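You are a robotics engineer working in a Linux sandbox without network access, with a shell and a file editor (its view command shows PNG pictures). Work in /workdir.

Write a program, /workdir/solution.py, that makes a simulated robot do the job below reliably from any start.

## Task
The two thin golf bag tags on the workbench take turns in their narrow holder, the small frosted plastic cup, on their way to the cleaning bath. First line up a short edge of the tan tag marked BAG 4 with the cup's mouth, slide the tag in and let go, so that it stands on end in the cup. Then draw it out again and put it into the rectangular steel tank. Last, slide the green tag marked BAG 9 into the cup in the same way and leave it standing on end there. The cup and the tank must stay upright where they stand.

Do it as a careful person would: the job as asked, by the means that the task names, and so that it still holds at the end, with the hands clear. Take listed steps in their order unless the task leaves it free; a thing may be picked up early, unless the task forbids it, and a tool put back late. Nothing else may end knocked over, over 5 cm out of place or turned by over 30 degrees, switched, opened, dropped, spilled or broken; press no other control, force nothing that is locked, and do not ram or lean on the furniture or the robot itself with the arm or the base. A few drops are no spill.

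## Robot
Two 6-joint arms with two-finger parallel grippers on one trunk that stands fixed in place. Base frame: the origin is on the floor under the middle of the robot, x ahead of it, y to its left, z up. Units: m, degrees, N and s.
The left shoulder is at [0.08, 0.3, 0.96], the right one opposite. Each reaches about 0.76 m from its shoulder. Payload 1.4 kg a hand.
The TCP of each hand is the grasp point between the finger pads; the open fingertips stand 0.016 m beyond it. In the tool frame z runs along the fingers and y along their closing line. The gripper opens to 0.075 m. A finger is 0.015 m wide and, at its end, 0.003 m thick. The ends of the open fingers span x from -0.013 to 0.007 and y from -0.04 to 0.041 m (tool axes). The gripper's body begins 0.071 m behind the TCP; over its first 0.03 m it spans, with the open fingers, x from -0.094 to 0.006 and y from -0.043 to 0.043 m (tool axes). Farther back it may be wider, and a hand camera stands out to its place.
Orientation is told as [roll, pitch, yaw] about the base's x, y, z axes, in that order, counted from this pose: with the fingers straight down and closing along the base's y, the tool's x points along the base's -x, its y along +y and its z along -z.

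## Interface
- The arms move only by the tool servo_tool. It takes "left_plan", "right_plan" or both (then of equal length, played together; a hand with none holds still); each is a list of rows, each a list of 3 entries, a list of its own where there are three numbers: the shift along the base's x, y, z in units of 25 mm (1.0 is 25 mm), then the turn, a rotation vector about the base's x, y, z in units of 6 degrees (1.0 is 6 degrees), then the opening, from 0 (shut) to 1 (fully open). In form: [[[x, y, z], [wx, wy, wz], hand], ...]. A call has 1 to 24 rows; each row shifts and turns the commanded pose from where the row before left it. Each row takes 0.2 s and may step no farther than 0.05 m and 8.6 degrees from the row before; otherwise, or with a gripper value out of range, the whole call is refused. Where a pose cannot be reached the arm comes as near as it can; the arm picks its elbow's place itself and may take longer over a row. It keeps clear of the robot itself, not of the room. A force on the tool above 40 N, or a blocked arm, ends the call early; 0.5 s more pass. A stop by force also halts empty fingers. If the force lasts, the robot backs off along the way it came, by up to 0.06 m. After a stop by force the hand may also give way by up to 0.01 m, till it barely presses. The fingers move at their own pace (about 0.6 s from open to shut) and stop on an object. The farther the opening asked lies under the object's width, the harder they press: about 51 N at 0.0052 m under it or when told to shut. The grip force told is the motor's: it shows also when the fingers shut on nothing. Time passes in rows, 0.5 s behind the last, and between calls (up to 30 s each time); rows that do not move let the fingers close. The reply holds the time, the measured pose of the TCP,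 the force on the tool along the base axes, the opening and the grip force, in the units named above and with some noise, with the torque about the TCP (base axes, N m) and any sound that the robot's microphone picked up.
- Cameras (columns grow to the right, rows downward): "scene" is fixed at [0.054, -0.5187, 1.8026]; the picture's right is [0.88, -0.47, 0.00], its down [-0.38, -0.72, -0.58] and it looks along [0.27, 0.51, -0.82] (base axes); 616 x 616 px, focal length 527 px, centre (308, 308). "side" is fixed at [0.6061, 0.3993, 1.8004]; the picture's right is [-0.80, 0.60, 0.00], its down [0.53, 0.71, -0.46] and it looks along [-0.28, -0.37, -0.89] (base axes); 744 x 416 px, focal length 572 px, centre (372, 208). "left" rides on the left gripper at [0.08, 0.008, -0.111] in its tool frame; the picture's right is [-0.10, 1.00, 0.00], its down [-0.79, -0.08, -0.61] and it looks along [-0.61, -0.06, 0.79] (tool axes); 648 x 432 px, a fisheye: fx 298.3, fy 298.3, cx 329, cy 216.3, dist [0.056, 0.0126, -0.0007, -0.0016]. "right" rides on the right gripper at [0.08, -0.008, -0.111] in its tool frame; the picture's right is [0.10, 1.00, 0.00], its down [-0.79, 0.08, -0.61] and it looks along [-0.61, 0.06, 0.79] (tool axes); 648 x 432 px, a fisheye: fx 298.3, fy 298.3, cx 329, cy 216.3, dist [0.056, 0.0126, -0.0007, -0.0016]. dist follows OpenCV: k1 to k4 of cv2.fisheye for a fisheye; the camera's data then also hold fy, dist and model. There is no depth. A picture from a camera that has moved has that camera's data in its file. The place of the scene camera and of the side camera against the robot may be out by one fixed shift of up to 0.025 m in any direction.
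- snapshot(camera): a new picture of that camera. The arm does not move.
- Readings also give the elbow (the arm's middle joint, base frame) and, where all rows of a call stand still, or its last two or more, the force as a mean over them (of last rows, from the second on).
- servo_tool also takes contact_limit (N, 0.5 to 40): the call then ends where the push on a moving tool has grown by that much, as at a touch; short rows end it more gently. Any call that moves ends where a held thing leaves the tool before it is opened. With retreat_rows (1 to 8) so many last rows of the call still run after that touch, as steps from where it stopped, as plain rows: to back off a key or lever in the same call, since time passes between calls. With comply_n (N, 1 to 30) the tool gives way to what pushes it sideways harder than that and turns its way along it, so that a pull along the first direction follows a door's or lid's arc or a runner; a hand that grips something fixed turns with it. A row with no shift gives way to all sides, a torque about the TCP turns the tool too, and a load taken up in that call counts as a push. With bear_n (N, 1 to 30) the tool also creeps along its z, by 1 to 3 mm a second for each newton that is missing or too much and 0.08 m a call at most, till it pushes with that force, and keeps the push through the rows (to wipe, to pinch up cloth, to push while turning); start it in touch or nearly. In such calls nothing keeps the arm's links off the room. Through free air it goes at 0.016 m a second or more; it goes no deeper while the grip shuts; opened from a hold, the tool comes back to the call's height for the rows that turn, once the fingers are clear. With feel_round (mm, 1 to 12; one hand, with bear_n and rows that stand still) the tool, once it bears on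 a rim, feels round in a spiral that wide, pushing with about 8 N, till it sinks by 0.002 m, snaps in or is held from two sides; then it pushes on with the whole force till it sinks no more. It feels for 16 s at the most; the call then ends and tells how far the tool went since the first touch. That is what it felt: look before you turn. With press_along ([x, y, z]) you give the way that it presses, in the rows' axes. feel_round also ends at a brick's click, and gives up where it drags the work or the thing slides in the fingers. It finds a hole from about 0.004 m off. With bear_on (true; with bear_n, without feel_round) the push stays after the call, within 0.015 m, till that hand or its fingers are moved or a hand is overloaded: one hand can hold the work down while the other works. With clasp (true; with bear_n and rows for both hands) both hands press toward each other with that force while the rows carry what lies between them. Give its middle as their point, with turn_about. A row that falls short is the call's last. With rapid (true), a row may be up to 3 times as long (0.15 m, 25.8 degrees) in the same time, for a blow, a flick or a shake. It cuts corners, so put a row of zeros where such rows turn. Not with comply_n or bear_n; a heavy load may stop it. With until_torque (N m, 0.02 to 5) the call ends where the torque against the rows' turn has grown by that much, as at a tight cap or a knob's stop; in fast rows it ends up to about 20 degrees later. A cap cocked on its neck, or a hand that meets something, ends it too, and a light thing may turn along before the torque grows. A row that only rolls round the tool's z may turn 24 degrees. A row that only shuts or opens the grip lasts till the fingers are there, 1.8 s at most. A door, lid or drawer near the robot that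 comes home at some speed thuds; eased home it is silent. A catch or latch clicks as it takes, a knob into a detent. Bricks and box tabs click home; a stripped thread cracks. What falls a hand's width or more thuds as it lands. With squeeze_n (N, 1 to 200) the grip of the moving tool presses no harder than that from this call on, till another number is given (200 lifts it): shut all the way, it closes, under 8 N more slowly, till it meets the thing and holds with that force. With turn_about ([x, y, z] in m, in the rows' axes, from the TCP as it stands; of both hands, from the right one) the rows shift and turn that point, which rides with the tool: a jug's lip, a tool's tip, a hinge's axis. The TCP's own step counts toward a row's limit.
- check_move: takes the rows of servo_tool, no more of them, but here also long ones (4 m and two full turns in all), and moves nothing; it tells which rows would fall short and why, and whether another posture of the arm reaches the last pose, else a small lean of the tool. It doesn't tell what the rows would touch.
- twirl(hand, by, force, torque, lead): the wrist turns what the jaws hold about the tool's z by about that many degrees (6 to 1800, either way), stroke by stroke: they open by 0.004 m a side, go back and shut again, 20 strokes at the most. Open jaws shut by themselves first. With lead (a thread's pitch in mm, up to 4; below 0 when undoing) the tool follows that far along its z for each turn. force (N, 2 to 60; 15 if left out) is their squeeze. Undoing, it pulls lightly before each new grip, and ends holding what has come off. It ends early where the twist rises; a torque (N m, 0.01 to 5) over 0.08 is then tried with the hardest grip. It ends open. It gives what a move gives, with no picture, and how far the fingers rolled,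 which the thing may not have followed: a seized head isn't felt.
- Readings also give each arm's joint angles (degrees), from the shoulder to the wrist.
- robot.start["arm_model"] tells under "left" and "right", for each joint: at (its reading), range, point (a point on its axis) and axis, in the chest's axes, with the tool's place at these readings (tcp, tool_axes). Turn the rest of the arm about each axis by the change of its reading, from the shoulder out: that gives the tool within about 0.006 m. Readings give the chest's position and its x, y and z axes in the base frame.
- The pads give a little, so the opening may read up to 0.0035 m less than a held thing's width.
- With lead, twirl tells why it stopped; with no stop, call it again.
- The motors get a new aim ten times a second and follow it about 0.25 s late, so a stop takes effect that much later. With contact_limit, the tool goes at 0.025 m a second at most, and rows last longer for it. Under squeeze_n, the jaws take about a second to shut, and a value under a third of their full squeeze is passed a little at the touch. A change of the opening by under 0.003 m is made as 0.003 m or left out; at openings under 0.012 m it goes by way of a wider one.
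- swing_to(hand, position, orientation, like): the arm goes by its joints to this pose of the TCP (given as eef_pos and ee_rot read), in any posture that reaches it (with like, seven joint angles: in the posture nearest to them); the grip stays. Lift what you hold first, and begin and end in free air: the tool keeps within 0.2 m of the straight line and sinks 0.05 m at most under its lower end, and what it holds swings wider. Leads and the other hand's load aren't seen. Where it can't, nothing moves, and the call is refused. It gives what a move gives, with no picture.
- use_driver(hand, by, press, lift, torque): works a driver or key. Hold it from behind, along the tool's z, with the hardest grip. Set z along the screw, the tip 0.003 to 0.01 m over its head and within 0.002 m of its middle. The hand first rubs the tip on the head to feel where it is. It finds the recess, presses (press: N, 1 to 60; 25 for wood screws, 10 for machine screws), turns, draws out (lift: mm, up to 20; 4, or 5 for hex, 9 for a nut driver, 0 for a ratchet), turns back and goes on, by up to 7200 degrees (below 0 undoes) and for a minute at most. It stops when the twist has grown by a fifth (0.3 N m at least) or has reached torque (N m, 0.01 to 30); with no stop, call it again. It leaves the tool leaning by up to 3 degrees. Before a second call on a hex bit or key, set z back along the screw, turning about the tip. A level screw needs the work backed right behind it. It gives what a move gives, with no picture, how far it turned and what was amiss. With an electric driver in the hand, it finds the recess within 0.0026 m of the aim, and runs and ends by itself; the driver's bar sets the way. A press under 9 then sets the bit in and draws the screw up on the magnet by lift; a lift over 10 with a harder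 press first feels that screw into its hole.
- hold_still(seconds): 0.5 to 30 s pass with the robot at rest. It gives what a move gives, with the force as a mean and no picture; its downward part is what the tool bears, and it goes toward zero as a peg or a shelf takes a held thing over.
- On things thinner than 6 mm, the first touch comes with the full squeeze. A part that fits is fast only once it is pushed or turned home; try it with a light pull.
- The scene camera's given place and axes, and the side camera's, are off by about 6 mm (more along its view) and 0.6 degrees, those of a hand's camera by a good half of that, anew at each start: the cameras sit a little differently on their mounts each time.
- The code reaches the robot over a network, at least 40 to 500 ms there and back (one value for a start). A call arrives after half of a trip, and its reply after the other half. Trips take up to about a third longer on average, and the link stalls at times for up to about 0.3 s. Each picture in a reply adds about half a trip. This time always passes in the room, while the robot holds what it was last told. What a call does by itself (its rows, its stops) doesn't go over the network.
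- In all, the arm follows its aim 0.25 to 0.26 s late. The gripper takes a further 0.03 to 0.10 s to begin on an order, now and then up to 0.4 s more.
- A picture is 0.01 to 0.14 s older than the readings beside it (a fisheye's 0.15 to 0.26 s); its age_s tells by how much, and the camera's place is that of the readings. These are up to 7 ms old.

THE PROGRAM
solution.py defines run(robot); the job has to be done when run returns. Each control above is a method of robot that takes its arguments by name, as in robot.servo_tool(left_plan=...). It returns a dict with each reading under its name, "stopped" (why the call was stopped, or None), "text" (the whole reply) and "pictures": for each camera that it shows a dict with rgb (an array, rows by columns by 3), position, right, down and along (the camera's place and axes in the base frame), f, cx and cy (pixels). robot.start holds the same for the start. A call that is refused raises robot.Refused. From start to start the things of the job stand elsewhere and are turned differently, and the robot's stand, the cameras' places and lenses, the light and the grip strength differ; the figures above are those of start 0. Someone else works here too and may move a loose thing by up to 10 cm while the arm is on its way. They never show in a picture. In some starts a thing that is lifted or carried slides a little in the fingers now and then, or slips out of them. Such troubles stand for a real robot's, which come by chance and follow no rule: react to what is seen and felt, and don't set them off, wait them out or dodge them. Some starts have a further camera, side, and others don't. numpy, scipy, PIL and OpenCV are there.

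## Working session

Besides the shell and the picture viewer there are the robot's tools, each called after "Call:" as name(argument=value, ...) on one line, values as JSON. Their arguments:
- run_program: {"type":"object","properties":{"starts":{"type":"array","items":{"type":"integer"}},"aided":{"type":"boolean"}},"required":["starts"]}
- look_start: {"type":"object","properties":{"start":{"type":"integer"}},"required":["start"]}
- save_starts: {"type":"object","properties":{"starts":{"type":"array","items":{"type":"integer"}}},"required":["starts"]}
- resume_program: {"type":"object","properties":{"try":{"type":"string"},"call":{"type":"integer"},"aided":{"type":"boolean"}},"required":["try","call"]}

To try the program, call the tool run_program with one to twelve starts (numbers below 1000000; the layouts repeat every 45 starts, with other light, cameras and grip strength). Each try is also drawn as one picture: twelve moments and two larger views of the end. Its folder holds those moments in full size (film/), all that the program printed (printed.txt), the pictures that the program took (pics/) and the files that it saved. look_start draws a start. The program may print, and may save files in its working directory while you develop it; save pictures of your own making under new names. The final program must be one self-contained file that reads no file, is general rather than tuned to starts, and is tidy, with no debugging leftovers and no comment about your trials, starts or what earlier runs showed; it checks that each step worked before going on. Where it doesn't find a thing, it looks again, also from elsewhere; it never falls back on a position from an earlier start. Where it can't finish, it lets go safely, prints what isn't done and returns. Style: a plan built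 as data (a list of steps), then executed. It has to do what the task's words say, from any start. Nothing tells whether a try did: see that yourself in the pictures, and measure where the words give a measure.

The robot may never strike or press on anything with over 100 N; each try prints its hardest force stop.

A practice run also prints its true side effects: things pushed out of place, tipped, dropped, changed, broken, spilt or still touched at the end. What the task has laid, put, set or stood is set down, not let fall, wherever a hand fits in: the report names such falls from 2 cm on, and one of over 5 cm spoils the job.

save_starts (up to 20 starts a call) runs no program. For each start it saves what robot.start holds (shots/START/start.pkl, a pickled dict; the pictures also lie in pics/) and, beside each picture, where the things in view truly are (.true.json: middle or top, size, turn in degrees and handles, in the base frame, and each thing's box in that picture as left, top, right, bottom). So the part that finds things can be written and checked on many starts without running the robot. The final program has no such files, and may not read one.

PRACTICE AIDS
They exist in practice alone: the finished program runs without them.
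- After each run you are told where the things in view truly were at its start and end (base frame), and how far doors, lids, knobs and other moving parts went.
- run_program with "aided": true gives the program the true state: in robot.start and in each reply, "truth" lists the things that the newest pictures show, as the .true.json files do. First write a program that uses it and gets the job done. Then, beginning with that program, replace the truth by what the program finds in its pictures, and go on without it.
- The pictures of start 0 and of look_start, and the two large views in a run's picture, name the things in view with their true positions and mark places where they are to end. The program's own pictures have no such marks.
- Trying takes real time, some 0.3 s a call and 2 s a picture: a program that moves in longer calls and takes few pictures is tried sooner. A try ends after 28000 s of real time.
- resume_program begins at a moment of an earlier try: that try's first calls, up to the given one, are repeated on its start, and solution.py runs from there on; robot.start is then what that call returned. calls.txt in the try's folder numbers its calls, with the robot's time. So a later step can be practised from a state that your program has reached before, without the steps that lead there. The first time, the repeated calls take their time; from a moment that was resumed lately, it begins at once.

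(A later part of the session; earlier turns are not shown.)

View /workdir/dev/m1.png

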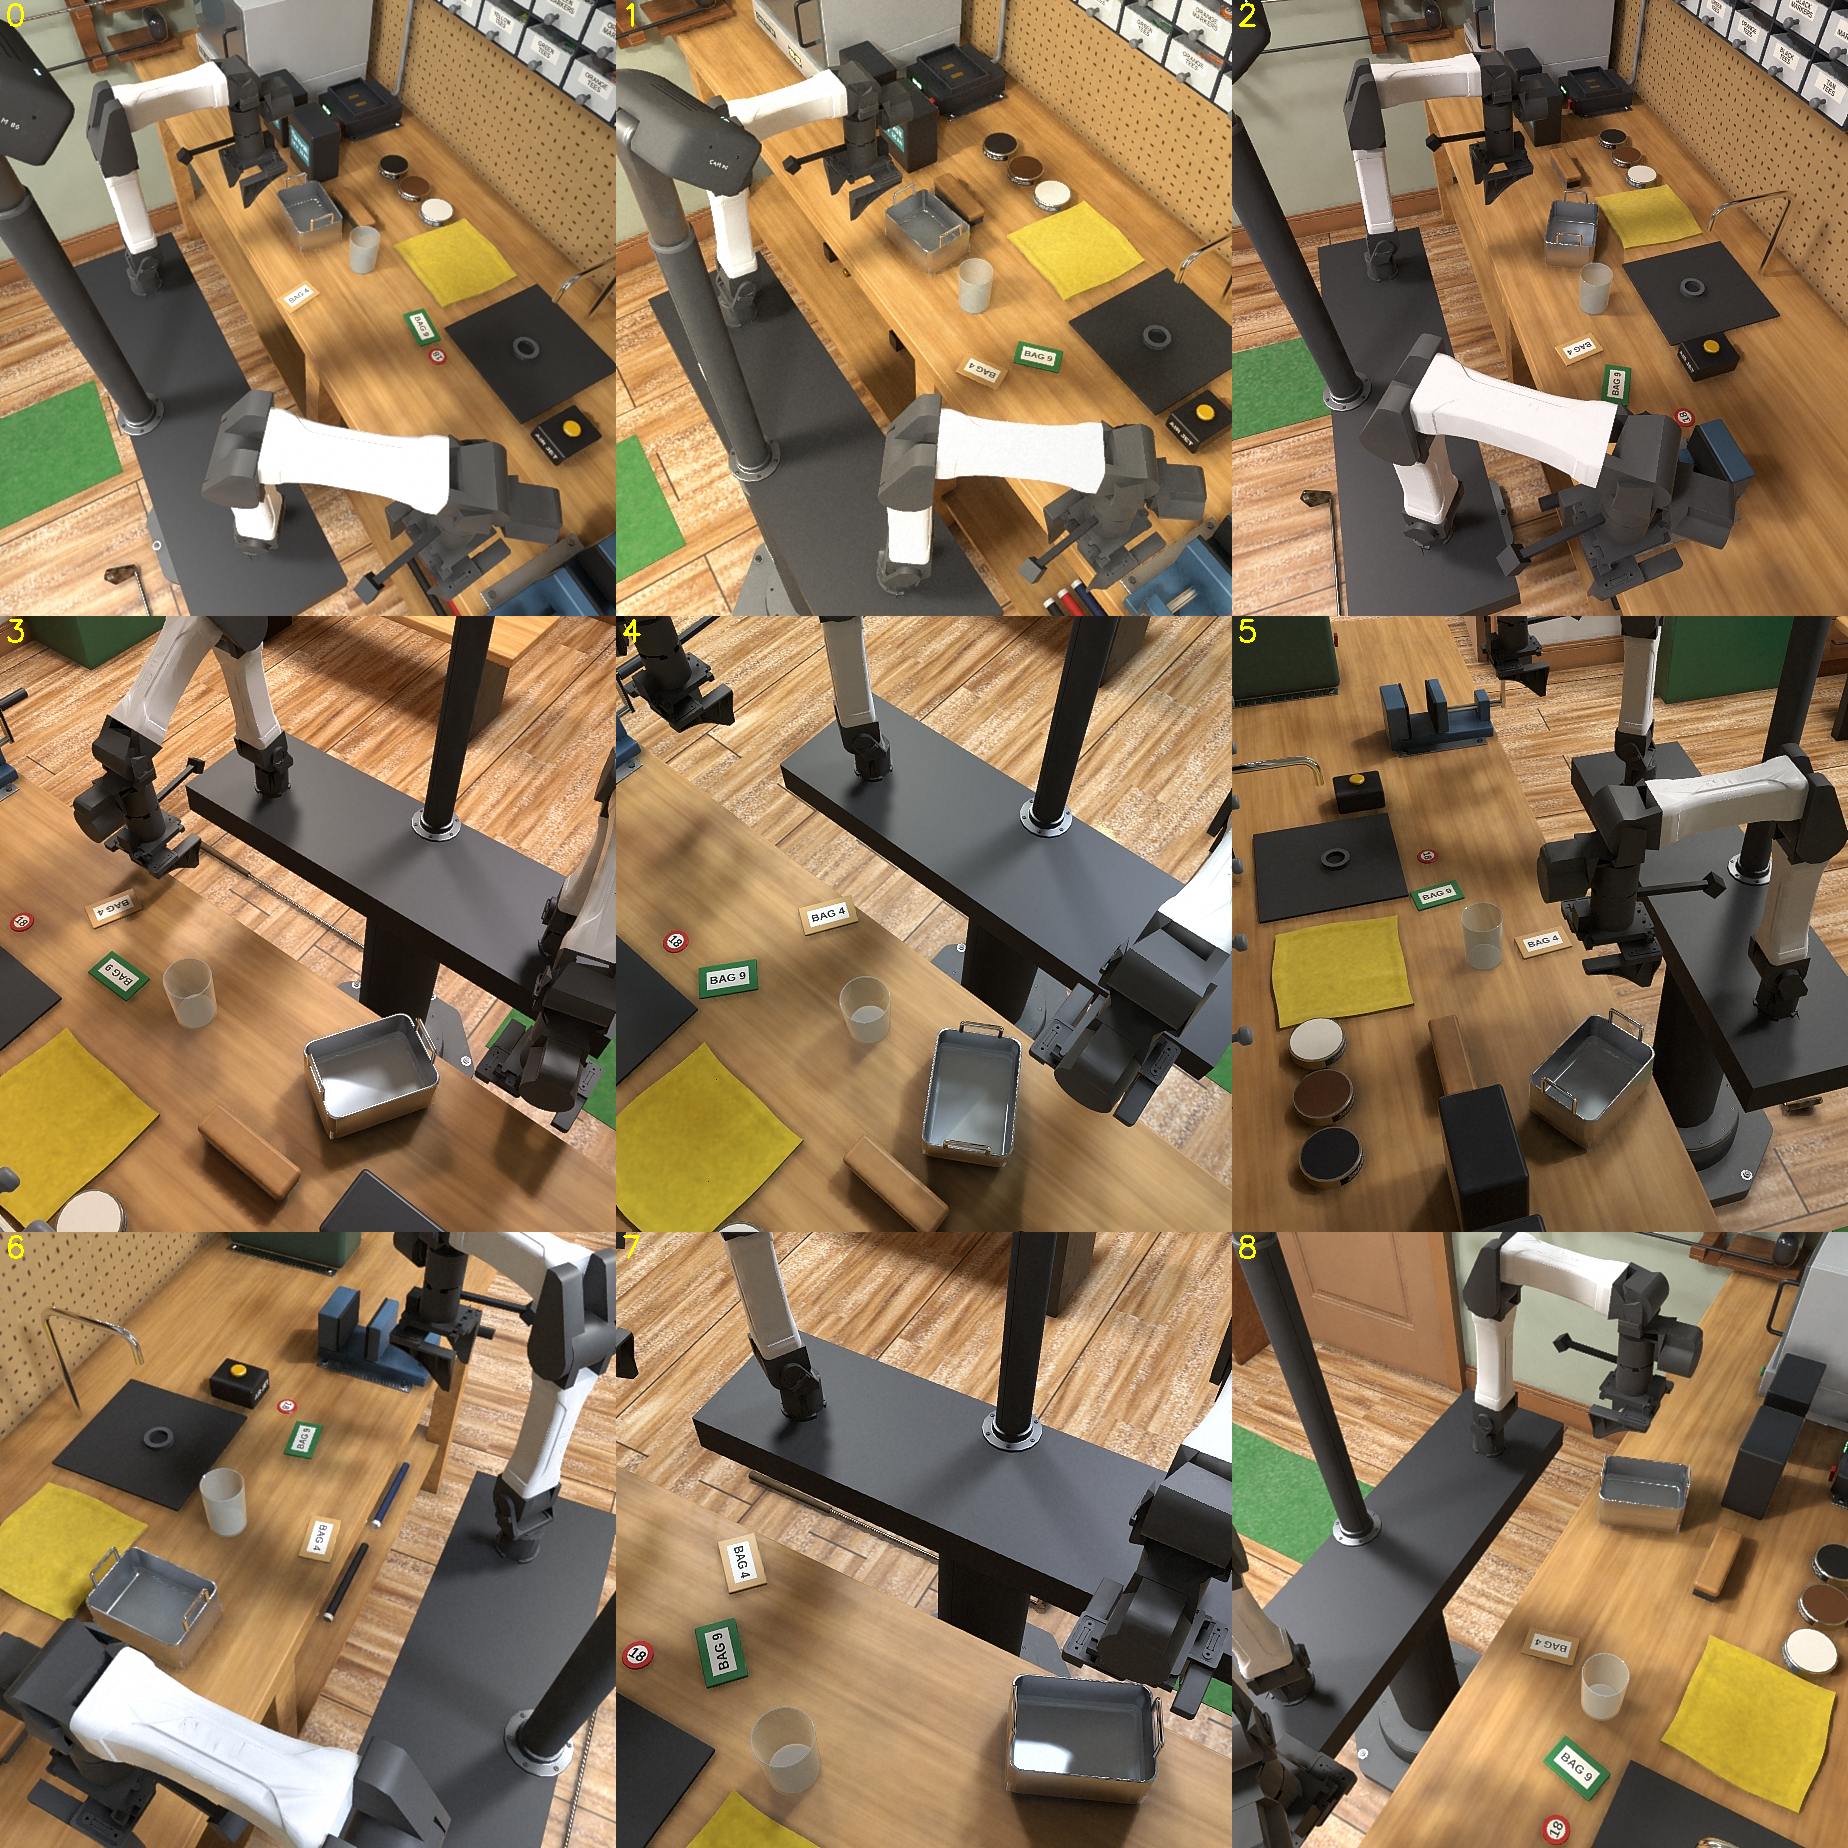

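```bash
cd /workdir; cat > dev/crop.py <<'E'
import pickle,sys,json,numpy as np,cv2
name=sys.argv[1]; out=sys.argv[2]; ims=[]
for s in sys.argv[3:]:
    st=pickle.load(open(f'shots/{s}/start.pkl','rb'))
    for cam in ('scene','side'):
        for t in json.load(open(f'shots/{s}/pics/000_{cam}.true.json'))['things']:
            if name in t['name'] and 'box' in t:
                l,tp,r,b=t['box']; c=((l+r)//2,(tp+b)//2); h=int(max(r-l,b-tp)*0.7)
                im=cv2.getRectSubPix(st['pictures'][cam]['rgb'][:,:,::-1].copy(),(2*h,2*h),c)
                im=cv2.resize(im,(300,300),interpolation=cv2.INTER_CUBIC); cv2.putText(im,f'{s} {cam}',(3,15),0,.5,(0,255,255),1); ims.append(im)
while len(ims)%5: ims.append(ims[0]*0)
cv2.imwrite(out,np.vstack([np.hstack(ims[i:i+5]) for i in range(0,len(ims),5)]))
E
python3 dev/crop.py cup dev/c1.png 3 4 5 7 10 24; python3 dev/crop.py tank dev/c2.png 3 4 5 7 10;  python3 -c "
import cv2,numpy as np
a=cv2.imread('dev/c1.png');b=cv2.imread('dev/c2.png');cv2.imwrite('dev/c1.png',np.vstack([a[:600],b[:600]]))"; cat shots/8/pics/000_scene.true.json | tr '}' '\n' | grep -i cup;  cat shots/*/pics/*.true.json | tr '{' '\n' | grep -o '"name": "[^"]*"' | sort | uniq -c
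```

```text
, {"name": "dosing cup", "top": [0.497, -0.109, 0.884], "size": [0.041, 0.041], "yaw": -12.0
    480 "name": "bag tag"
    204 "name": "blow button of the air compressor"
    212 "name": "clear dosing cup"
    240 "name": "dosing cup"
    180 "name": "jaw of the shaft vise"
    240 "name": "lift-out tank of the ultrasonic bath"
     48 "name": "polishing cloth"
     52 "name": "power switch of the air compressor"
     12 "name": "power switch of the battery charger"
     16 "name": "power switch of the shoe buffer"
    236 "name": "red ball marker"
    224 "name": "screw of the shaft vise"
     76 "name": "start button of the shoe dryer"
    348 "name": "trolley battery"
    240 "name": "ultrasonic pot"
    224 "name": "wooden shoe brush"
```

View /workdir/dev/c1.png

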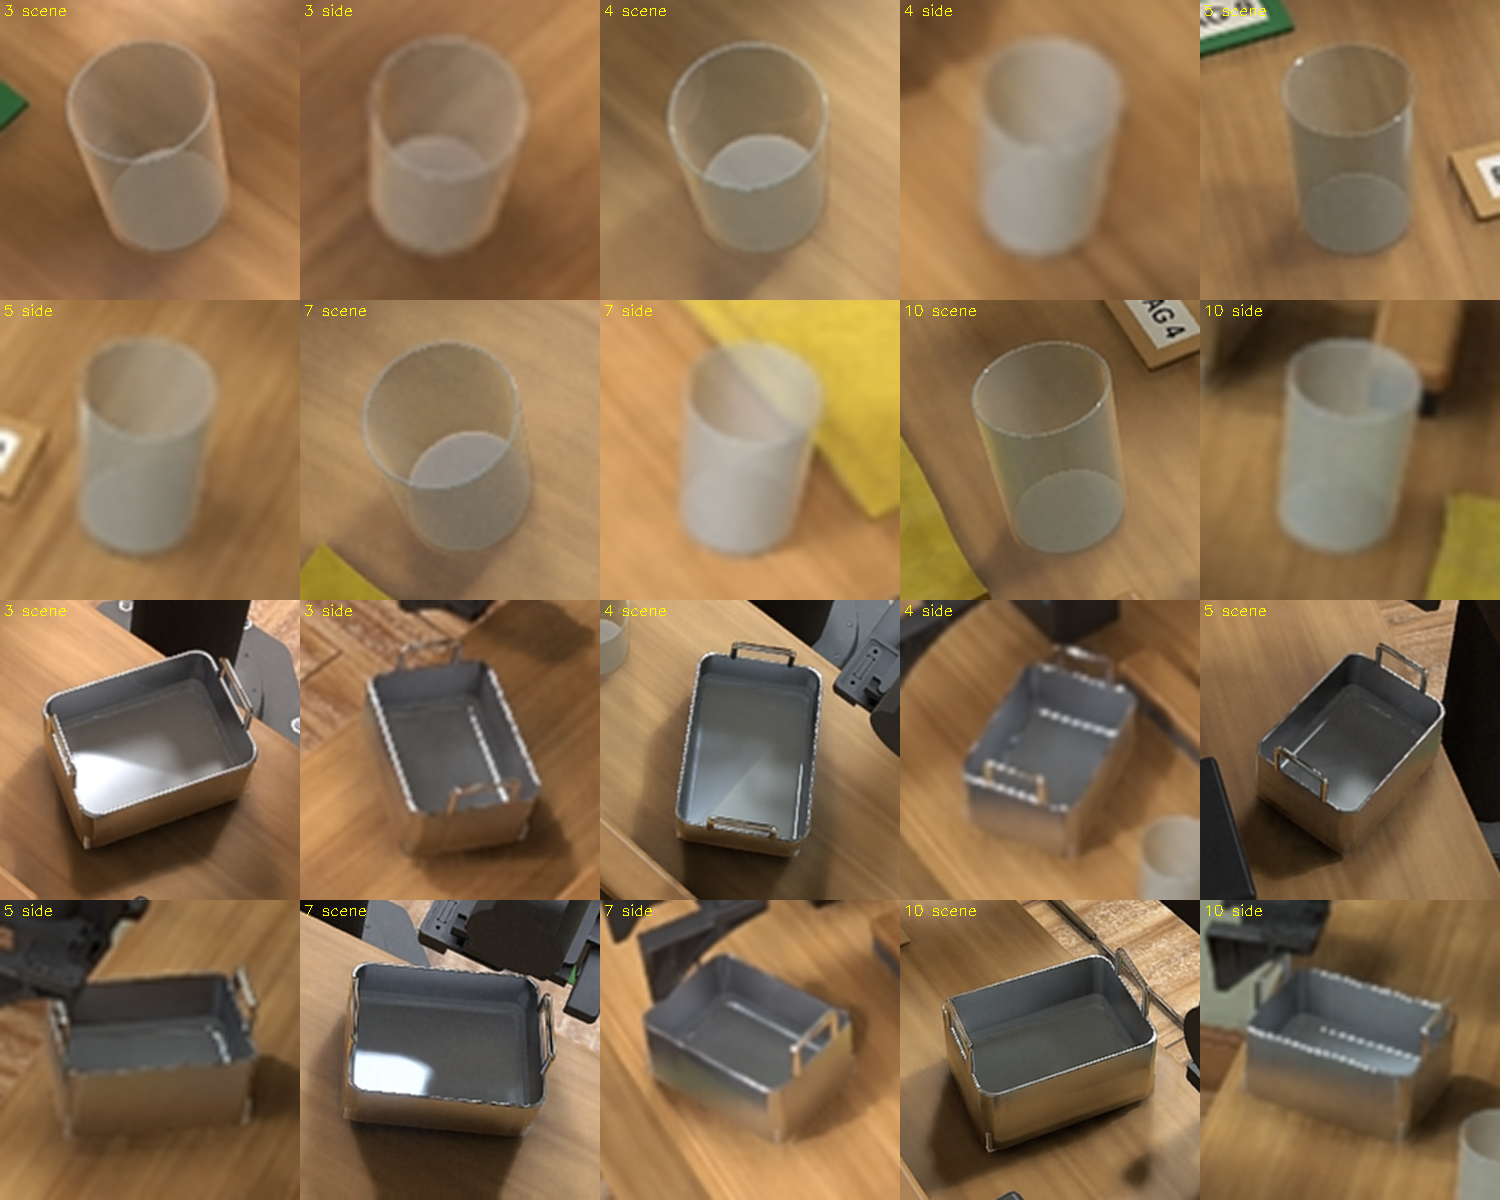

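```bash
cd /workdir; cat > dev/chk.py <<'E'
import pickle,numpy as np
np.set_printoptions(precision=4,suppress=True,linewidth=200)
for s in (0,1,5,7,33,36):
    st=pickle.load(open(f'shots/{s}/start.pkl','rb'))
    print(s,st['chest position'],st['chest axes'],st['left_eef_pos'],st['right_eef_pos'],st['left_ee_rot'],st['right_ee_rot'])
    for a in('left','right'):
        m=st['arm_model'][a];print('   ',a,m['at'],m['point'][0],m['point'][1])
    for c,p in st['pictures'].items(): print('    ',c,p['rgb'].shape,p['f'],p['cx'],p['cy'],p.get('dist'))
S=[pickle.load(open(f'shots/{s}/start.pkl','rb')) for s in range(60)]
print(np.array([s['chest position']+s['left_eef_pos']+s['right_eef_pos'] for s in S]))
E
python3 dev/chk.py
```

```text
0 [0.0, -0.0001, 0.9599] [[1.0, 0.0, 0.0], [0.0, 1.0, 0.0], [0.0, 0.0, 1.0]] [0.3051, 0.3005, 1.0332] [0.2354, -0.4614, 1.0337] [-0.3, 0.0, -0.1] [0.0, 0.5, -0.6]
    left [-0.26, 4.8, 0.0, 87.46, 87.79, 89.7, -0.34] [0.06, 0.3, -0.0409] [0.08, 0.3001, 0.0]
    right [-36.26, 1.49, 0.0, 90.86, 88.02, 90.27, -35.68] [0.06, -0.3, -0.0409] [0.0761, -0.3118, 0.0]
     scene (616, 616, 3) 527.1 308.0 308.0 None
     right (432, 648, 3) 298.3 329.0 216.3 [ 0.056   0.0126 -0.0007 -0.0016]
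     left (432, 648, 3) 298.3 329.0 216.3 [ 0.056   0.0126 -0.0007 -0.0016]
     side (416, 744, 3) 571.5 372.0 208.0 None
1 [0.0, 0.0001, 0.9601] [[1.0, 0.0, 0.0], [0.0, 1.0, 0.0], [0.0, 0.0, 1.0]] [0.3065, 0.2997, 1.0328] [0.2367, -0.4627, 1.0345] [-0.1, -0.2, -0.3] [-0.4, 0.0, -0.4]
    left [0.06, 4.86, 0.0, 87.43, 87.55, 89.87, -0.26] [0.06, 0.3, -0.0409] [0.08, 0.3, 0.0]
    right [-36.22, 1.38, 0.0, 90.76, 87.65, 90.33, -35.87] [0.06, -0.3, -0.0409] [0.0761, -0.3118, 0.0]
     scene (616, 616, 3) 787.8 308.0 308.0 None
     right (432, 648, 3) 298.3 329.0 216.3 [ 0.056   0.0126 -0.0007 -0.0016]
     left (432, 648, 3) 298.3 329.0 216.3 [ 0.056   0.0126 -0.0007 -0.0016]
     side (416, 744, 3) 530.0 372.0 208.0 None
5 [0.0001, 0.0001, 0.9599] [[1.0, 0.0, 0.0], [0.0, 1.0, 0.0], [0.0, 0.0, 1.0]] [0.3054, 0.2983, 1.0335] [0.2364, -0.4631, 1.0348] [-0.3, -0.1, -0.5] [-0.6, 0.1, -0.4]
    left [0.22, 4.75, 0.0, 87.42, 87.74, 89.69, -0.24] [0.06, 0.3, -0.0409] [0.08, 0.2999, 0.0]
    right [-36.22, 1.33, 0.0, 90.73, 87.65, 90.53, -35.85] [0.06, -0.3, -0.0409] [0.0761, -0.3118, 0.0]
     scene (616, 616, 3) 846.2 308.0 308.0 None
     right (432, 648, 3) 298.3 329.0 216.3 [ 0.056   0.0126 -0.0007 -0.0016]
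     left (432, 648, 3) 298.3 329.0 216.3 [ 0.056   0.0126 -0.0007 -0.0016]
     side (416, 744, 3) 571.5 372.0 208.0 None
7 [-0.0002, 0.0003, 0.96] [[1.0, 0.0, 0.0], [0.0, 1.0, 0.0], [0.0, 0.0, 1.0]] [0.3034, 0.3024, 1.0323] [0.2434, -0.466, 1.0341] [0.4, 0.7, 0.1] [-1.2, -1.7, -0.1]
    left [-0.27, 5.02, 0.0, 87.54, 88.16, 90.35, -0.21] [0.06, 0.3, -0.0409] [0.08, 0.3001, 0.0]
    right [-36.16, 1.28, 0.0, 90.66, 85.96, 89.97, -36.04] [0.06, -0.3, -0.0409] [0.0762, -0.3118, 0.0]
     scene (616, 616, 3) 839.1 308.0 308.0 None
     right (432, 648, 3) 298.3 329.0 216.3 [ 0.056   0.0126 -0.0007 -0.0016]
     left (432, 648, 3) 298.3 329.0 216.3 [ 0.056   0.0126 -0.0007 -0.0016]
     side (416, 744, 3) 528.1 372.0 208.0 None
33 [-0.0, -0.0, 0.9599] [[1.0, 0.0, 0.0], [0.0, 1.0, 0.0], [0.0, 0.0, 1.0]] [0.3026, 0.298, 0.8891] [0.1871, -0.6245, 0.8853] [-0.3, 0.7, -0.4] [-0.7, 0.3, -0.2]
    left [0.28, 7.62, 0.0, 117.7, 55.36, 89.68, -0.17] [0.06, 0.3, -0.0409] [0.08, 0.2999, 0.0]
    right [-61.97, 23.35, 0.0, 98.17, 58.02, 90.57, -61.83] [0.06, -0.3, -0.0409] [0.0694, -0.3176, 0.0]
     scene (616, 616, 3) 713.8 308.0 308.0 None
     right (432, 648, 3) 298.3 329.0 216.3 [ 0.056   0.0126 -0.0007 -0.0016]
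     left (432, 648, 3) 298.3 329.0 216.3 [ 0.056   0.0126 -0.0007 -0.0016]
     side (416, 744, 3) 430.0 372.0 208.0 None
36 [-0.0001, -0.0, 0.96] [[1.0, 0.0, 0.0], [0.0, 1.0, 0.0], [0.0, 0.0, 1.0]] [0.3061, 0.3, 1.0331] [0.2364, -0.4623, 1.0341] [0.4, -0.3, -0.6] [-0.3, 0.2, -0.3]
    left [0.27, 4.78, 0.0, 87.41, 87.56, 90.41, -0.31] [0.06, 0.3, -0.0409] [0.08, 0.2999, 0.0]
    right [-36.17, 1.46, 0.0, 90.81, 87.71, 90.41, -35.85] [0.06, -0.3, -0.0409] [0.0762, -0.3118, 0.0]
     scene (616, 616, 3) 846.2 308.0 308.0 None
     right (432, 648, 3) 298.3 329.0 216.3 [ 0.056   0.0126 -0.0007 -0.0016]
     left (432, 648, 3) 298.3 329.0 216.3 [ 0.056   0.0126 -0.0007 -0.0016]
     side (416, 744, 3) 428.5 372.0 208.0 None
[[ 0.     -0.0001  0.9599  0.3051  0.3005  1.0332  0.2354 -0.4614  1.0337]
 [ 0.      0.0001  0.9601  0.3065  0.2997  1.0328  0.2367 -0.4627  1.0345]
 [ 0.0001 -0.      0.96    0.3062  0.2992  1.0333  0.2368 -0.4635  1.0343]
 [ 0.0001  0.      0.9602  0.2885  0.3769  0.8899  0.307  -0.2999  0.8849]
 [ 0.0001 -0.0001  0.9602  0.3056  0.3026  1.0334  0.2369 -0.4634  1.0346]
 [ 0.0001  0.0001  0.9599  0.3054  0.2983  1.0335  0.2364 -0.4631  1.0348]
 [-0.0002 -0.0001  0.96    0.3037  0.2995  1.0326  0.238  -0.4619  1.0342]
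 [-0.0002  0.0003  0.96    0.3034  0.3024  1.0323  0.2434 -0.466   1.0341]
 [-0.0001 -0.0002  0.96    0.3055  0.3025  1.0328  0.2378 -0.4616  1.0339]
 [ 0.0001  0.0002  0.96    0.3078  0.3002  1.0317  0.2372 -0.4617  1.0334]
 [ 0.0001 -0.0001  0.96    0.3045  0.3002  0.8851  0.3066 -0.3023  0.8845]
 [-0.0002  0.0001  0.9601  0.3058  0.2997  1.0335  0.238  -0.4625  1.0346]
 [ 0.     -0.      0.96    0.2366  0.4629  1.0346  0.3067 -0.298   0.8847]
 [-0.0001  0.      0.96    0.3061  0.3008  0.8845  0.305  -0.3025  0.8841]
 [-0.     -0.0002  0.96    0.2918  0.3754  0.8883  0.3062 -0.2977  0.8847]
 [-0.0001 -0.0001  0.96    0.3061  0.2982  1.0321  0.237  -0.4623  1.0334]
 [ 0.     -0.0001  0.9598  0.3079  0.3024  0.8856  0.1869 -0.6246  0.8867]
 [-0.      0.0002  0.9599  0.306   0.3004  1.0321  0.2369 -0.4623  1.0338]
 [ 0.0001 -0.0001  0.9598  0.2365  0.4631  1.0346  0.3056 -0.2995  0.8843]
 [ 0.      0.0001  0.9601  0.3062  0.2998  1.0333  0.2343 -0.4615  1.034 ]
 [-0.0001 -0.0001  0.96    0.3044  0.3003  0.8891  0.3059 -0.2978  0.8841]
 [ 0.      0.      0.9603  0.3057  0.3002  1.0332  0.2371 -0.4627  1.0344]
 [ 0.     -0.      0.96    0.3058  0.3024  1.0333  0.2367 -0.4628  1.0346]
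 [-0.     -0.0001  0.9599  0.3054  0.2996  1.0334  0.2365 -0.4629  1.0346]
 [ 0.     -0.      0.9598  0.3064  0.2994  1.0331  0.2408 -0.4641  1.0344]
 [ 0.      0.0001  0.9601  0.2959  0.2446  1.0333  0.2402 -0.4638  1.034 ]
 [-0.0001 -0.      0.9601  0.3062  0.3006  0.885   0.306  -0.3008  0.8844]
 [ 0.0001 -0.0002  0.9601  0.3054  0.3013  1.033   0.2369 -0.4626  1.0344]
 [ 0.      0.      0.9599  0.3066  0.3     1.0329  0.2365 -0.463   1.0344]
 [-0.0001 -0.0001  0.9601  0.3062  0.3013  1.032   0.2378 -0.4611  1.0338]
 [ 0.0001  0.      0.9599  0.3066  0.3025  1.032   0.238  -0.4621  1.0335]
 [-0.0002 -0.0001  0.96    0.3032  0.2979  1.0326  0.2383 -0.4618  1.0343]
 [ 0.     -0.0001  0.9598  0.3029  0.3024  1.0333  0.2369 -0.463   1.0346]
 [-0.     -0.      0.9599  0.3026  0.298   0.8891  0.1871 -0.6245  0.8853]
 [ 0.0001  0.      0.9599  0.3066  0.2974  1.0332  0.2375 -0.4637  1.0346]
 [-0.0001  0.0001  0.96    0.3073  0.2999  1.0328  0.2373 -0.4633  1.0347]
 [-0.0001 -0.      0.96    0.3061  0.3     1.0331  0.2364 -0.4623  1.0341]
 [ 0.0001  0.0002  0.9599  0.3064  0.2991  1.0335  0.2382 -0.4609  1.034 ]
 [-0.      0.0001  0.96    0.2956  0.3792  1.0336  0.236  -0.4593  1.0347]
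 [ 0.     -0.      0.9598  0.3059  0.3025  1.0331  0.2369 -0.4632  1.0345]
 [ 0.     -0.0001  0.96    0.3056  0.3     0.8846  0.3061 -0.3019  0.8847]
 [-0.0001  0.0001  0.9601  0.3061  0.3     1.033   0.2379 -0.4633  1.0346]
 [ 0.      0.      0.9599  0.3054  0.3     1.0334  0.2381 -0.4616  1.034 ]
 [-0.0001  0.0002  0.9602  0.3047  0.3002  0.8852  0.3074 -0.3026  0.8847]
 [ 0.      0.0001  0.9599  0.3051  0.3005  1.0326  0.2384 -0.4638  1.0339]
 [-0.      0.      0.96    0.305   0.3021  1.0331  0.2361 -0.4622  1.0343]
 [ 0.0001 -0.      0.96    0.3063  0.3     1.0325  0.2371 -0.4623  1.034 ]
 [ 0.0001  0.0001  0.9602  0.3064  0.2996  1.0331  0.2387 -0.462   1.034 ]
 [ 0.0001 -0.      0.9601  0.289   0.3747  0.8896  0.3069 -0.3018  0.8847]
 [ 0.0001 -0.0001  0.9601  0.3054  0.3008  1.0329  0.2383 -0.4617  1.0341]
 [ 0.0001 -0.0001  0.9599  0.3053  0.2993  1.033   0.2381 -0.4609  1.0341]
 [-0.0001  0.      0.9602  0.3047  0.3002  1.0331  0.2375 -0.4636  1.0348]
 [ 0.0001 -0.0001  0.96    0.3038  0.298   1.0322  0.2435 -0.466   1.0342]
 [ 0.     -0.0001  0.96    0.3056  0.2995  1.0328  0.2378 -0.4614  1.034 ]
 [-0.0001  0.0001  0.96    0.3074  0.3023  1.0327  0.238  -0.462   1.0338]
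 [ 0.0001  0.      0.9598  0.3045  0.3     0.885   0.3066 -0.3021  0.8846]
 [-0.0001  0.0002  0.9601  0.3059  0.2997  1.0332  0.2383 -0.4625  1.0345]
 [-0.0001  0.      0.9598  0.2367  0.4629  1.0346  0.307  -0.299   0.8844]
 [ 0.0001  0.      0.9601  0.3061  0.3006  0.8847  0.305  -0.2979  0.8842]
 [-0.0001  0.      0.9597  0.2973  0.3781  0.8909  0.3064 -0.3024  0.8843]]
```

```bash
cd /workdir; cat > dev/kin.py <<'E'
import numpy as np, cv2, pickle, time
from scipy.spatial.transform import Rotation as Rot
np.set_printoptions(precision=4,suppress=True,linewidth=200)
R0=np.diag([-1.,1.,-1.])
def rot_of(rpy): return Rot.from_euler('xyz',rpy,degrees=True).as_matrix()@R0
def rpy_of(R): return Rot.from_matrix(R@R0).as_euler('xyz',degrees=True)
def rv(v): return Rot.from_rotvec(v).as_matrix()
def Rx(a): return rv([np.radians(a),0,0])
def Ry(a): return rv([0,np.radians(a),0])
def Rz(a): return rv([0,0,np.radians(a)])
def tool(az,tilt,roll=0):
    "fingers lean by tilt towards azimuth az; roll 0: camera side down"
    return Rz(az)@Ry(-tilt)@R0@Rz(roll)
def fk_model(m,q,chest=(0,0,.96)):
    R=np.eye(3);t=np.zeros(3)
    for a,p,d in zip(m['axis'],m['point'],np.array(q)-m['at']):
        r=rv(np.radians(d)*np.array(a)); t=t+R@(np.array(p)-r@p); R=R@r
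    return R@m['tcp']+t+chest, R@np.array(m['tool_axes']).T
L1,L2,L3=0.264,0.2522,0.0741
WOFF=np.array([-0.044,0,-0.1662])
LO=np.array([-148,-88,2,-88,2,-118.]);HI=np.array([173,118,175,88,178,118.])
def ik(side,p,R):
    "angles in left-arm convention (azimuth ccw), or None"
    b=np.array([0.06,0.3*side,0.96]); W=p+R@WOFF-b
    az=np.arctan2(W[1],W[0]); r=np.array([np.cos(az),np.sin(az),0]); n=np.array([-np.sin(az),np.cos(az),0])
    z=R[:,2]; d=z-n*(z@n); c=np.linalg.norm(d); d=d/c
    q5=np.degrees(np.arctan2(z@n,c))
    pitch=np.arctan2(d@r,-d[2])
    J=np.array([W@r-0.02-L3*np.sin(pitch),W[2]+L3*np.cos(pitch)]); D=np.hypot(*J)
    if D>L1+L2: return None
    a=np.arccos((L1**2+D**2-L2**2)/(2*L1*D)); e=np.arccos((L1**2+L2**2-D**2)/(2*L1*L2))
    q2=np.degrees(np.arctan2(J[0],J[1])-a); q3=180-np.degrees(e)+OFF3
    q4=180-np.degrees(pitch)-q2-q3
    ax=np.cross(d,n)
    q6=np.degrees(np.arctan2(-R[:,1]@ax,-R[:,0]@ax))
    return np.array([np.degrees(az),q2,q3,q4,90+q5,q6]),D
OFF3=np.degrees(np.arctan2(.0503,.2471))+2.3
E
cat > dev/t1.py <<'E'
exec(open('dev/kin.py').read())
st=pickle.load(open('shots/0/start.pkl','rb'))
for a,s in(('left',1),('right',-1)):
    m=st['arm_model'][a]
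    for q in ([0,5,0,87,88,90,0],[20,30,0,60,40,120,50],[-30,50,0,40,10,70,-100]):
        p,R=fk_model(m,q); print(a,q,p,ik(s,p,R))
E
python3 dev/t1.py
```

```text
left [0, 5, 0, 87, 88, 90, 0] [0.3059 0.3    1.0341] (array([ 0.0015,  4.9936, 87.0508, 87.9529, 89.9965, -0.002 ]), np.float64(0.41435394208719173))
left [20, 30, 0, 60, 40, 120, 50] [0.6035 0.1596 1.076 ] (array([-19.9962,  29.995 ,  60.0563,  39.9425, 119.9923,  49.996 ]), np.float64(0.47474551260003384))
left [-30, 50, 0, 40, 10, 70, -100] [0.6829 0.6409 1.1547] (array([ 29.9929,  50.0099,  40.0173,   9.9686,  70.0012, -99.9969]), np.float64(0.502761990748297))
right [0, 5, 0, 87, 88, 90, 0] [ 0.3059 -0.3001  1.0341] (array([-0.0078,  5.0065, 87.0309, 87.9668, 89.9955,  0.0127]), np.float64(0.41440716506257874))
right [20, 30, 0, 60, 40, 120, 50] [ 0.6034 -0.1597  1.076 ] (array([ 19.9858,  29.9659,  60.0977,  39.9384,  60.0084, -49.9893]), np.float64(0.4746722165070887))
right [-30, 50, 0, 40, 10, 70, -100] [ 0.6828 -0.6408  1.1546] (array([-29.9892,  49.9412,  40.1616,   9.9059, 109.9849, 100.0055]), np.float64(0.5026142139292752))
```

```bash
cd /workdir; cat > dev/base.py <<'E'
SIDE={'left':1,'right':-1}
LOG=[]
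class Arm:
    def __init__(s,robot,name):
        s.r=robot;s.n=name;s.side=SIDE[name];s.last=robot.start;s.open=1.0
        s.cp,s.cR=s.pose()
    def pose(s,r=None):
        r=r or s.last
        return np.array(r[s.n+'_eef_pos']),rot_of(r[s.n+'_ee_rot'])
    def swing(s,p,R):
        s.last=s.r.swing_to(hand=s.n,position=[float(x) for x in p],orientation=[float(x) for x in rpy_of(R)]);s.cp,s.cR=np.array(p,float),R
        return s.last
    def move(s,p=None,R=None,opening=None,step=0.03,turn=7,rest=1,**kw):
        p=s.cp if p is None else np.array(p,float);R=s.cR if R is None else R
        if opening is not None: s.open=opening
        d=p-s.cp;w=Rot.from_matrix(R@s.cR.T).as_rotvec(degrees=True)
        n=max(1,int(np.ceil(max(np.linalg.norm(d)/step,np.linalg.norm(w)/turn))))
        rows=[[(d/n/.025).tolist(),(w/n/6).tolist(),s.open]]*n+[[[0,0,0],[0,0,0],s.open]]*rest
        for i in range(0,len(rows),24):
            s.last=s.r.servo_tool(**{s.n+'_plan':rows[i:i+24]},**kw)
            if s.last['stopped']: print('STOP',s.last['stopped']);break
        s.cp,s.cR=p,R
        return s.last
    def err(s):
        p,R=s.pose();return (p-s.cp)*1000,Rot.from_matrix(R@s.cR.T).as_rotvec(degrees=True)
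def keep(tag,r):
    LOG.append((tag,r));pickle.dump(LOG,open('log.pkl','wb'))
E
cat > dev/e1.py <<'E'
def run(robot):
    L=Arm(robot,'left');Rr=Arm(robot,'right')
    t=time.time();r=L.move(L.cp+[0,0,.05]);print(time.time()-t,r['text'],list(r),list(r['pictures']),L.err())
    for i in range(3):
        r=L.move();print(L.err(),r['clock'])
    t=time.time();r=robot.snapshot(camera='left');print(time.time()-t,r['text'],list(r),list(r['pictures']))
    t=time.time();r=L.swing([.37,.05,1.2],tool(-40,35));print(time.time()-t,r['text'],L.err())
    r=L.move();print(L.err(),r['clock'])
    for roll in (0,90,-90):
        Rr.swing([.36,.03,1.08],tool(60,70,roll));print(Rr.err())
        for o in (1,0.3,0):
            Rr.move(opening=o,rest=3);print(Rr.err(),Rr.last['right_gripper_width'],Rr.last['right_gripper_force'])
            keep(f'{roll} {o}',robot.snapshot(camera='left'))
            if roll==0: keep(f'{roll} {o}',robot.snapshot(camera='right'))
        keep(f'{roll}',robot.snapshot(camera='scene'))
        keep(f'{roll}',robot.snapshot(camera='side'))
E
cat dev/kin.py dev/base.py dev/e1.py > solution.py; python3 -c "
exec(open('dev/kin.py').read())
print(ik(1,np.array([.37,.05,1.2]),tool(-40,35)))
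for r in (0,90,-90): print(ik(-1,np.array([.36,.03,1.08]),tool(60,70,r)))"
```

```text
None
(array([ 42.1643,  -6.8023, 114.5845,   3.142 , 106.7273,   6.2799]), np.float64(0.329238465022302))
(array([ 33.5988,  -4.7441, 121.929 ,  -5.0704, 114.6982, -80.3637]), np.float64(0.30311704375721565))
(array([ 49.7013, -11.1623, 127.9031,  -6.4398,  99.6715,  93.5562]), np.float64(0.2809501439417874))
```

```bash
cd /workdir; python3 -c "
exec(open('dev/kin.py').read())
print(ik(1,np.array([.36,.12,1.14]),tool(-40,35)))
for r in (0,90,-90): print(ik(-1,np.array([.36,.09,1.05]),tool(70,80,r)))"; sed -i 's/\[.37,.05,1.2\]/[.36,.12,1.14]/; s/\[.36,.03,1.08\],tool(60,70,roll)/[.38,.07,1.06],tool(70,80,roll)/' dev/e1.py; cat dev/kin.py dev/base.py dev/e1.py > solution.py
```

```text
(array([-29.133 ,   4.1531,  66.1714,  75.1612,  83.7921,  -8.9369]), np.float64(0.4632628764904293))
(array([ 44.6191,   3.7077, 120.2928, -22.9572, 114.9686,   4.7096]), np.float64(0.30904727622630596))
(array([ 37.7742,  10.8338, 122.7662, -31.8261, 121.6788, -83.7532]), np.float64(0.3000584220833741))
(array([ 51.1077,   3.1584, 131.9848, -34.5863, 108.5947,  93.4009]), np.float64(0.26536526788778325))
```

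Call:
run_program(starts=[0], aided=true)

```text
start 0: the program ran to its end; ended at 27 s after 37 calls; force stops 0; side effects: none; picture: runs/004_start0/film.png
truly, at the start (base frame, m): bag tag middle [0.342, 0.094, 0.882], turned 13.0 degrees; dosing cup top [0.511, 0.11, 0.884], turned 67.0 degrees; ultrasonic pot top [0.459, 0.271, 0.884], turned -94.0 degrees; bag tag middle [0.532, -0.096, 0.882], turned -99.0 degrees; screw of the shaft vise middle [0.29, -0.62, 0.961], turned to 0.0 degrees (shut 0.0, open 2880.0); lift-out tank of the ultrasonic bath middle [0.459, 0.271, 0.93], turned -94.0 degrees; jaw of the shaft vise middle [0.419, -0.62, 0.944], slid to 0.0 (shut 0.0, open 0.048); wooden shoe brush middle [0.57, 0.25, 0.899], turned -90.0 degrees; clear dosing cup middle [0.511, 0.11, 0.925], turned 67.0 degrees; trolley battery middle [0.57, 0.455, 0.955], turned -90.0 degrees; blow button of the air compressor middle [0.615, -0.415, 0.932], slid to -0.0 (shut 0.0, open 0.003); trolley battery middle [0.57, 0.625, 0.955], turned -90.0 degrees; red ball marker middle [0.52, -0.169, 0.882], turned 90.0 degrees
truly, at the end (base frame, m): bag tag middle [0.342, 0.094, 0.882], turned 13.0 degrees; dosing cup top [0.511, 0.11, 0.884], turned 67.0 degrees; ultrasonic pot top [0.459, 0.271, 0.884], turned -94.0 degrees; bag tag middle [0.532, -0.096, 0.882], turned -99.0 degrees; clear dosing cup middle [0.511, 0.11, 0.925], turned 67.0 degrees; lift-out tank of the ultrasonic bath middle [0.459, 0.271, 0.93], turned -94.0 degrees; wooden shoe brush middle [0.57, 0.25, 0.899], turned -90.0 degrees; red ball marker middle [0.52, -0.169, 0.882], turned 90.0 degrees; polishing cloth middle [0.702, 0.018, 0.883], its own corners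 [[0.603, 0.121, 0.884], [0.597, -0.076, 0.883], [0.796, -0.082, 0.883], [0.802, 0.115, 0.884]], 100% lying open; open tin of white shoe polish middle [0.75, 0.16, 0.89], turned -90.0 degrees; trolley battery middle [0.57, 0.455, 0.955], turned -90.0 degrees
truly, parts that move: screw of the shaft vise turns from 0 (shut) to 2880 (open) degrees: 0 at the start, 0 to 0 on the way, 0 at the end; jaw of the shaft vise slides from 0 (shut) to 48 (open) mm: 0 at the start, 0 to 0 on the way, 0 at the end; blow button of the air compressor slides from 0 (shut) to 3 (open) mm: -0 at the start, -0 to -0 on the way, -0 at the end
opped', 'text', 'clock', 'left_eef_pos', 'left_ee_rot', 'left_contact_force', 'left_moment', 'left_gripper_width', 'left_gripper_force', 'left_joint angles', 'left_elbow', 'left hand out of reach, approached as far as the arm can', 'right_eef_pos', 'right_ee_rot', 'right_contact_force', 'right_moment', 'right_gripper_width', 'right_gripper_force', 'right_joint angles', 'right_elbow', "left joints allow a turn about the tool's z of", 'chest position', 'chest axes', 'truth', 'pictures'] [] (array([  0. ,   0.1, -50. ]), array([0., 0., 0.]))
(array([  0. ,   0.1, -50. ]), array([0., 0., 0.])) 1.7
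(array([  0. ,   0.1, -50. ]), array([0., 0., 0.])) 2.7
(array([  0. ,   0.1, -50. ]), array([0., 0., 0.])) 3.6
1.6870434284210205 taken ['stopped', 'text', 'taken', 'truth', 'pictures'] ['left']
2.7392520904541016 clock: 4.8
left_eef_pos: [0.3609, 0.1205, 1.1366]
left_ee_rot: [-0.3, -34.3, -39.7]
left_contact_force: [-4.4, 3.2, -7.0]
left_moment: [-0.06, -0.05, 0.01]
left_gripper_width: 0.0752
left_gripper_force: 0.1
left_joint angles: [28.9, 4.5, 0.0, 66.3, 75.4, 83.7, -8.9]
left_elbow: [0.096, 0.2803, 1.223]
right_eef_pos: [0.2352, -0.4615, 1.0337]
right_ee_rot: [0.0, 0.5, -0.6]
right_contact_force: [0.0, -1.2, 1.3]
right_moment: [0.04, 0.0, 0.02]
right_gripper_width: 0.0752
right_gripper_force: 0.2
right_joint angles: [-36.3, 1.5, 0.0, 90.9, 88.0, 90.3, -35.7]
right_elbow: [0.082, -0.3161, 1.224]
chest position: [0.0, -0.0001, 0.9599]
chest axes: [[1.0, 0.0, 0.0], [0.0, 1.0, 0.0], [0.0, 0.0, 1.0]] (array([ 0.9,  0.5, -3.4]), array([0.2591, 0.6955, 0.1294]))
(array([ 0.7,  0.3, -2.9]), array([0.1957, 0.6185, 0.0292])) 5.8
(array([ 1. , -0.8,  5. ]), array([ 0.214 , -0.2938, -0.2823]))
(array([ 0.3, -0.3,  4.9]), array([ 0.1199, -0.2611, -0.0821])) 0.0752 0.1
(array([ 0.4, -0.4,  4.7]), array([ 0.1419, -0.1969, -0.1881])) 0.0224 0.0
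(array([-0.1,  0. ,  4.6]), array([ 0.1196, -0.2612, -0.1821])) 0.0 39.5
(array([-0.1,  0.6,  4.9]), array([-0.146 , -0.6919, -0.0994]))
(array([0. , 0.6, 4.7]), array([ 0.2633, -0.7353, -0.1974])) 0.0752 0.0
(array([-0.2,  0.6,  4.2]), array([ 0.1694, -0.7009, -0.1979])) 0.0224 0.0
(array([-0.4,  0.8,  4.1]), array([ 0.1701, -0.7008, -0.0979])) 0.0 36.1
(array([ 1.9,  0.5, -3.5]), array([-0.2733,  0.4187,  0.001 ]))
(array([ 1.2,  0.7, -2.2]), array([-0.1796,  0.3844,  0.1008])) 0.0748 0.1
(array([ 1. ,  0.8, -2. ]), array([-0.1539,  0.1622,  0.1002])) 0.0224 0.0
(array([ 0.9,  0.7, -2.9]), array([-0.4018,  0.3586,  0.1009])) 0.0 36.3
```

```bash
cd /workdir; ls runs/004_start0 runs/004_start0/*/ | head -100; head -c 1800 runs/004_start0/printed.txt; cat runs/004_start0/calls.txt | cut -c1-200 | head -20
```

```text
runs/004_start0:
calls.txt
film
film.png
log.pkl
pics
printed.txt
solution.py

runs/004_start0/film/:
00_0s.png
01_6s.png
02_6s.png
03_11s.png
04_13s.png
05_18s.png
06_18s.png
07_20s.png
08_25s.png
09_27s.png
10_27s.png
11_27s.png

runs/004_start0/pics/:
000_left.json
000_left.png
000_right.json
000_right.png
000_scene.json
000_scene.png
000_side.json
000_side.png
005_left.json
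005_left.png
011_left.json
011_left.png
012_right.json
012_right.png
014_left.json
014_left.png
015_right.json
015_right.png
018_left.json
018_left.png
019_right.json
019_right.png
020_scene.json
020_scene.png
021_side.json
021_side.png
024_left.json
024_left.png
027_left.json
027_left.png
029_left.json
029_left.png
030_scene.json
030_scene.png
031_side.json
031_side.png
034_left.json
034_left.png
037_left.json
037_left.png
039_left.json
039_left.png
040_scene.json
040_scene.png
041_side.json
041_side.png
1.6327483654022217 clock: 0.8
left_eef_pos: [0.3051, 0.3006, 1.0332]
left_ee_rot: [-0.3, 0.0, -0.1]
left_contact_force: [-0.8, 0.9, -0.4]
left_moment: [0.02, -0.02, 0.0]
left_gripper_width: 0.0752
left_gripper_force: 0.0
left_joint angles: [-0.3, 4.8, 0.0, 87.5, 87.8, 89.7, -0.3]
left_elbow: [0.1019, 0.3001, 1.2232]
left hand out of reach, approached as far as the arm can: row 1 (row 1: joint 4 at its end (1 is at the shoulder); short by 0.025 m and 0.0 degrees)
right_eef_pos: [0.2354, -0.4614, 1.0337]
right_ee_rot: [0.0, 0.5, -0.6]
right_contact_force: [0.3, 0.0, 0.5]
right_moment: [-0.05, 0.01, 0.01]
right_gripper_width: 0.0752
right_gripper_force: 0.0
right_joint angles: [-36.3, 1.5, 0.0, 90.9, 88.0, 90.3, -35.7]
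right_elbow: [0.082, -0.3161, 1.224]
left joints allow a turn about the tool's z of: [120.0, -120.0]
chest position: [0.0, -0.0001, 0.9599]
chest axes: [[1.0, 0.0, 0.0], [0.0, 1.0, 0.0], [0.0, 0.0, 1.0]] ['stopped', 'text', 'clock', 'left_eef_pos', 'left_ee_rot', 'left_contact_force', 'left_moment', 'left_gripper_width', 'left_gripper_force', 'left_joint angles', 'left_elbow', 'left hand out of reach, approached as far as the arm can', 'right_eef_pos', 'right_ee_rot', 'right_contact_force', 'right_moment', 'right_gripper_width', 'right_gripper_force', 'right_joint angles', 'right_elbow', "left joints allow a turn about the tool's z of", 'chest position', 'chest axes', 'truth', 'pictures'] [] (array([  0. ,   0.1, -50. ]), array([0., 0., 0.]))
(array([  0. ,   0.1, -50. ]), array([0., 0., 0.])) 1.7
(array([  0. ,   0.1, -50. ]), array([0., 0., 0.])) 2.7
(array([  0. ,   0.1, -50. ]), array([0., 0., 0.])) 3.6
1.6870434284210205 taken ['stopped', 'text', 'taken', 'truth', 'pictures'] ['left']
2.7392520904541016 clock: 4.8
left_eef_pos: [0.3609, 0.1205, 1.1366]
1 0.8 s servo_tool
2 1.7 s servo_tool
3 2.7 s servo_tool
4 3.6 s servo_tool
5 3.7 s snapshot
6 4.8 s swing_to
7 5.8 s servo_tool
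8 7.4 s swing_to
9 8.8 s servo_tool
10 8.8 s snapshot
11 8.9 s snapshot
12 10.7 s servo_tool
13 10.8 s snapshot
14 10.9 s snapshot
15 12.4 s servo_tool
16 12.5 s snapshot
17 12.6 s snapshot
18 12.7 s snapshot
19 12.8 s snapshot
20 14.2 s swing_to
```

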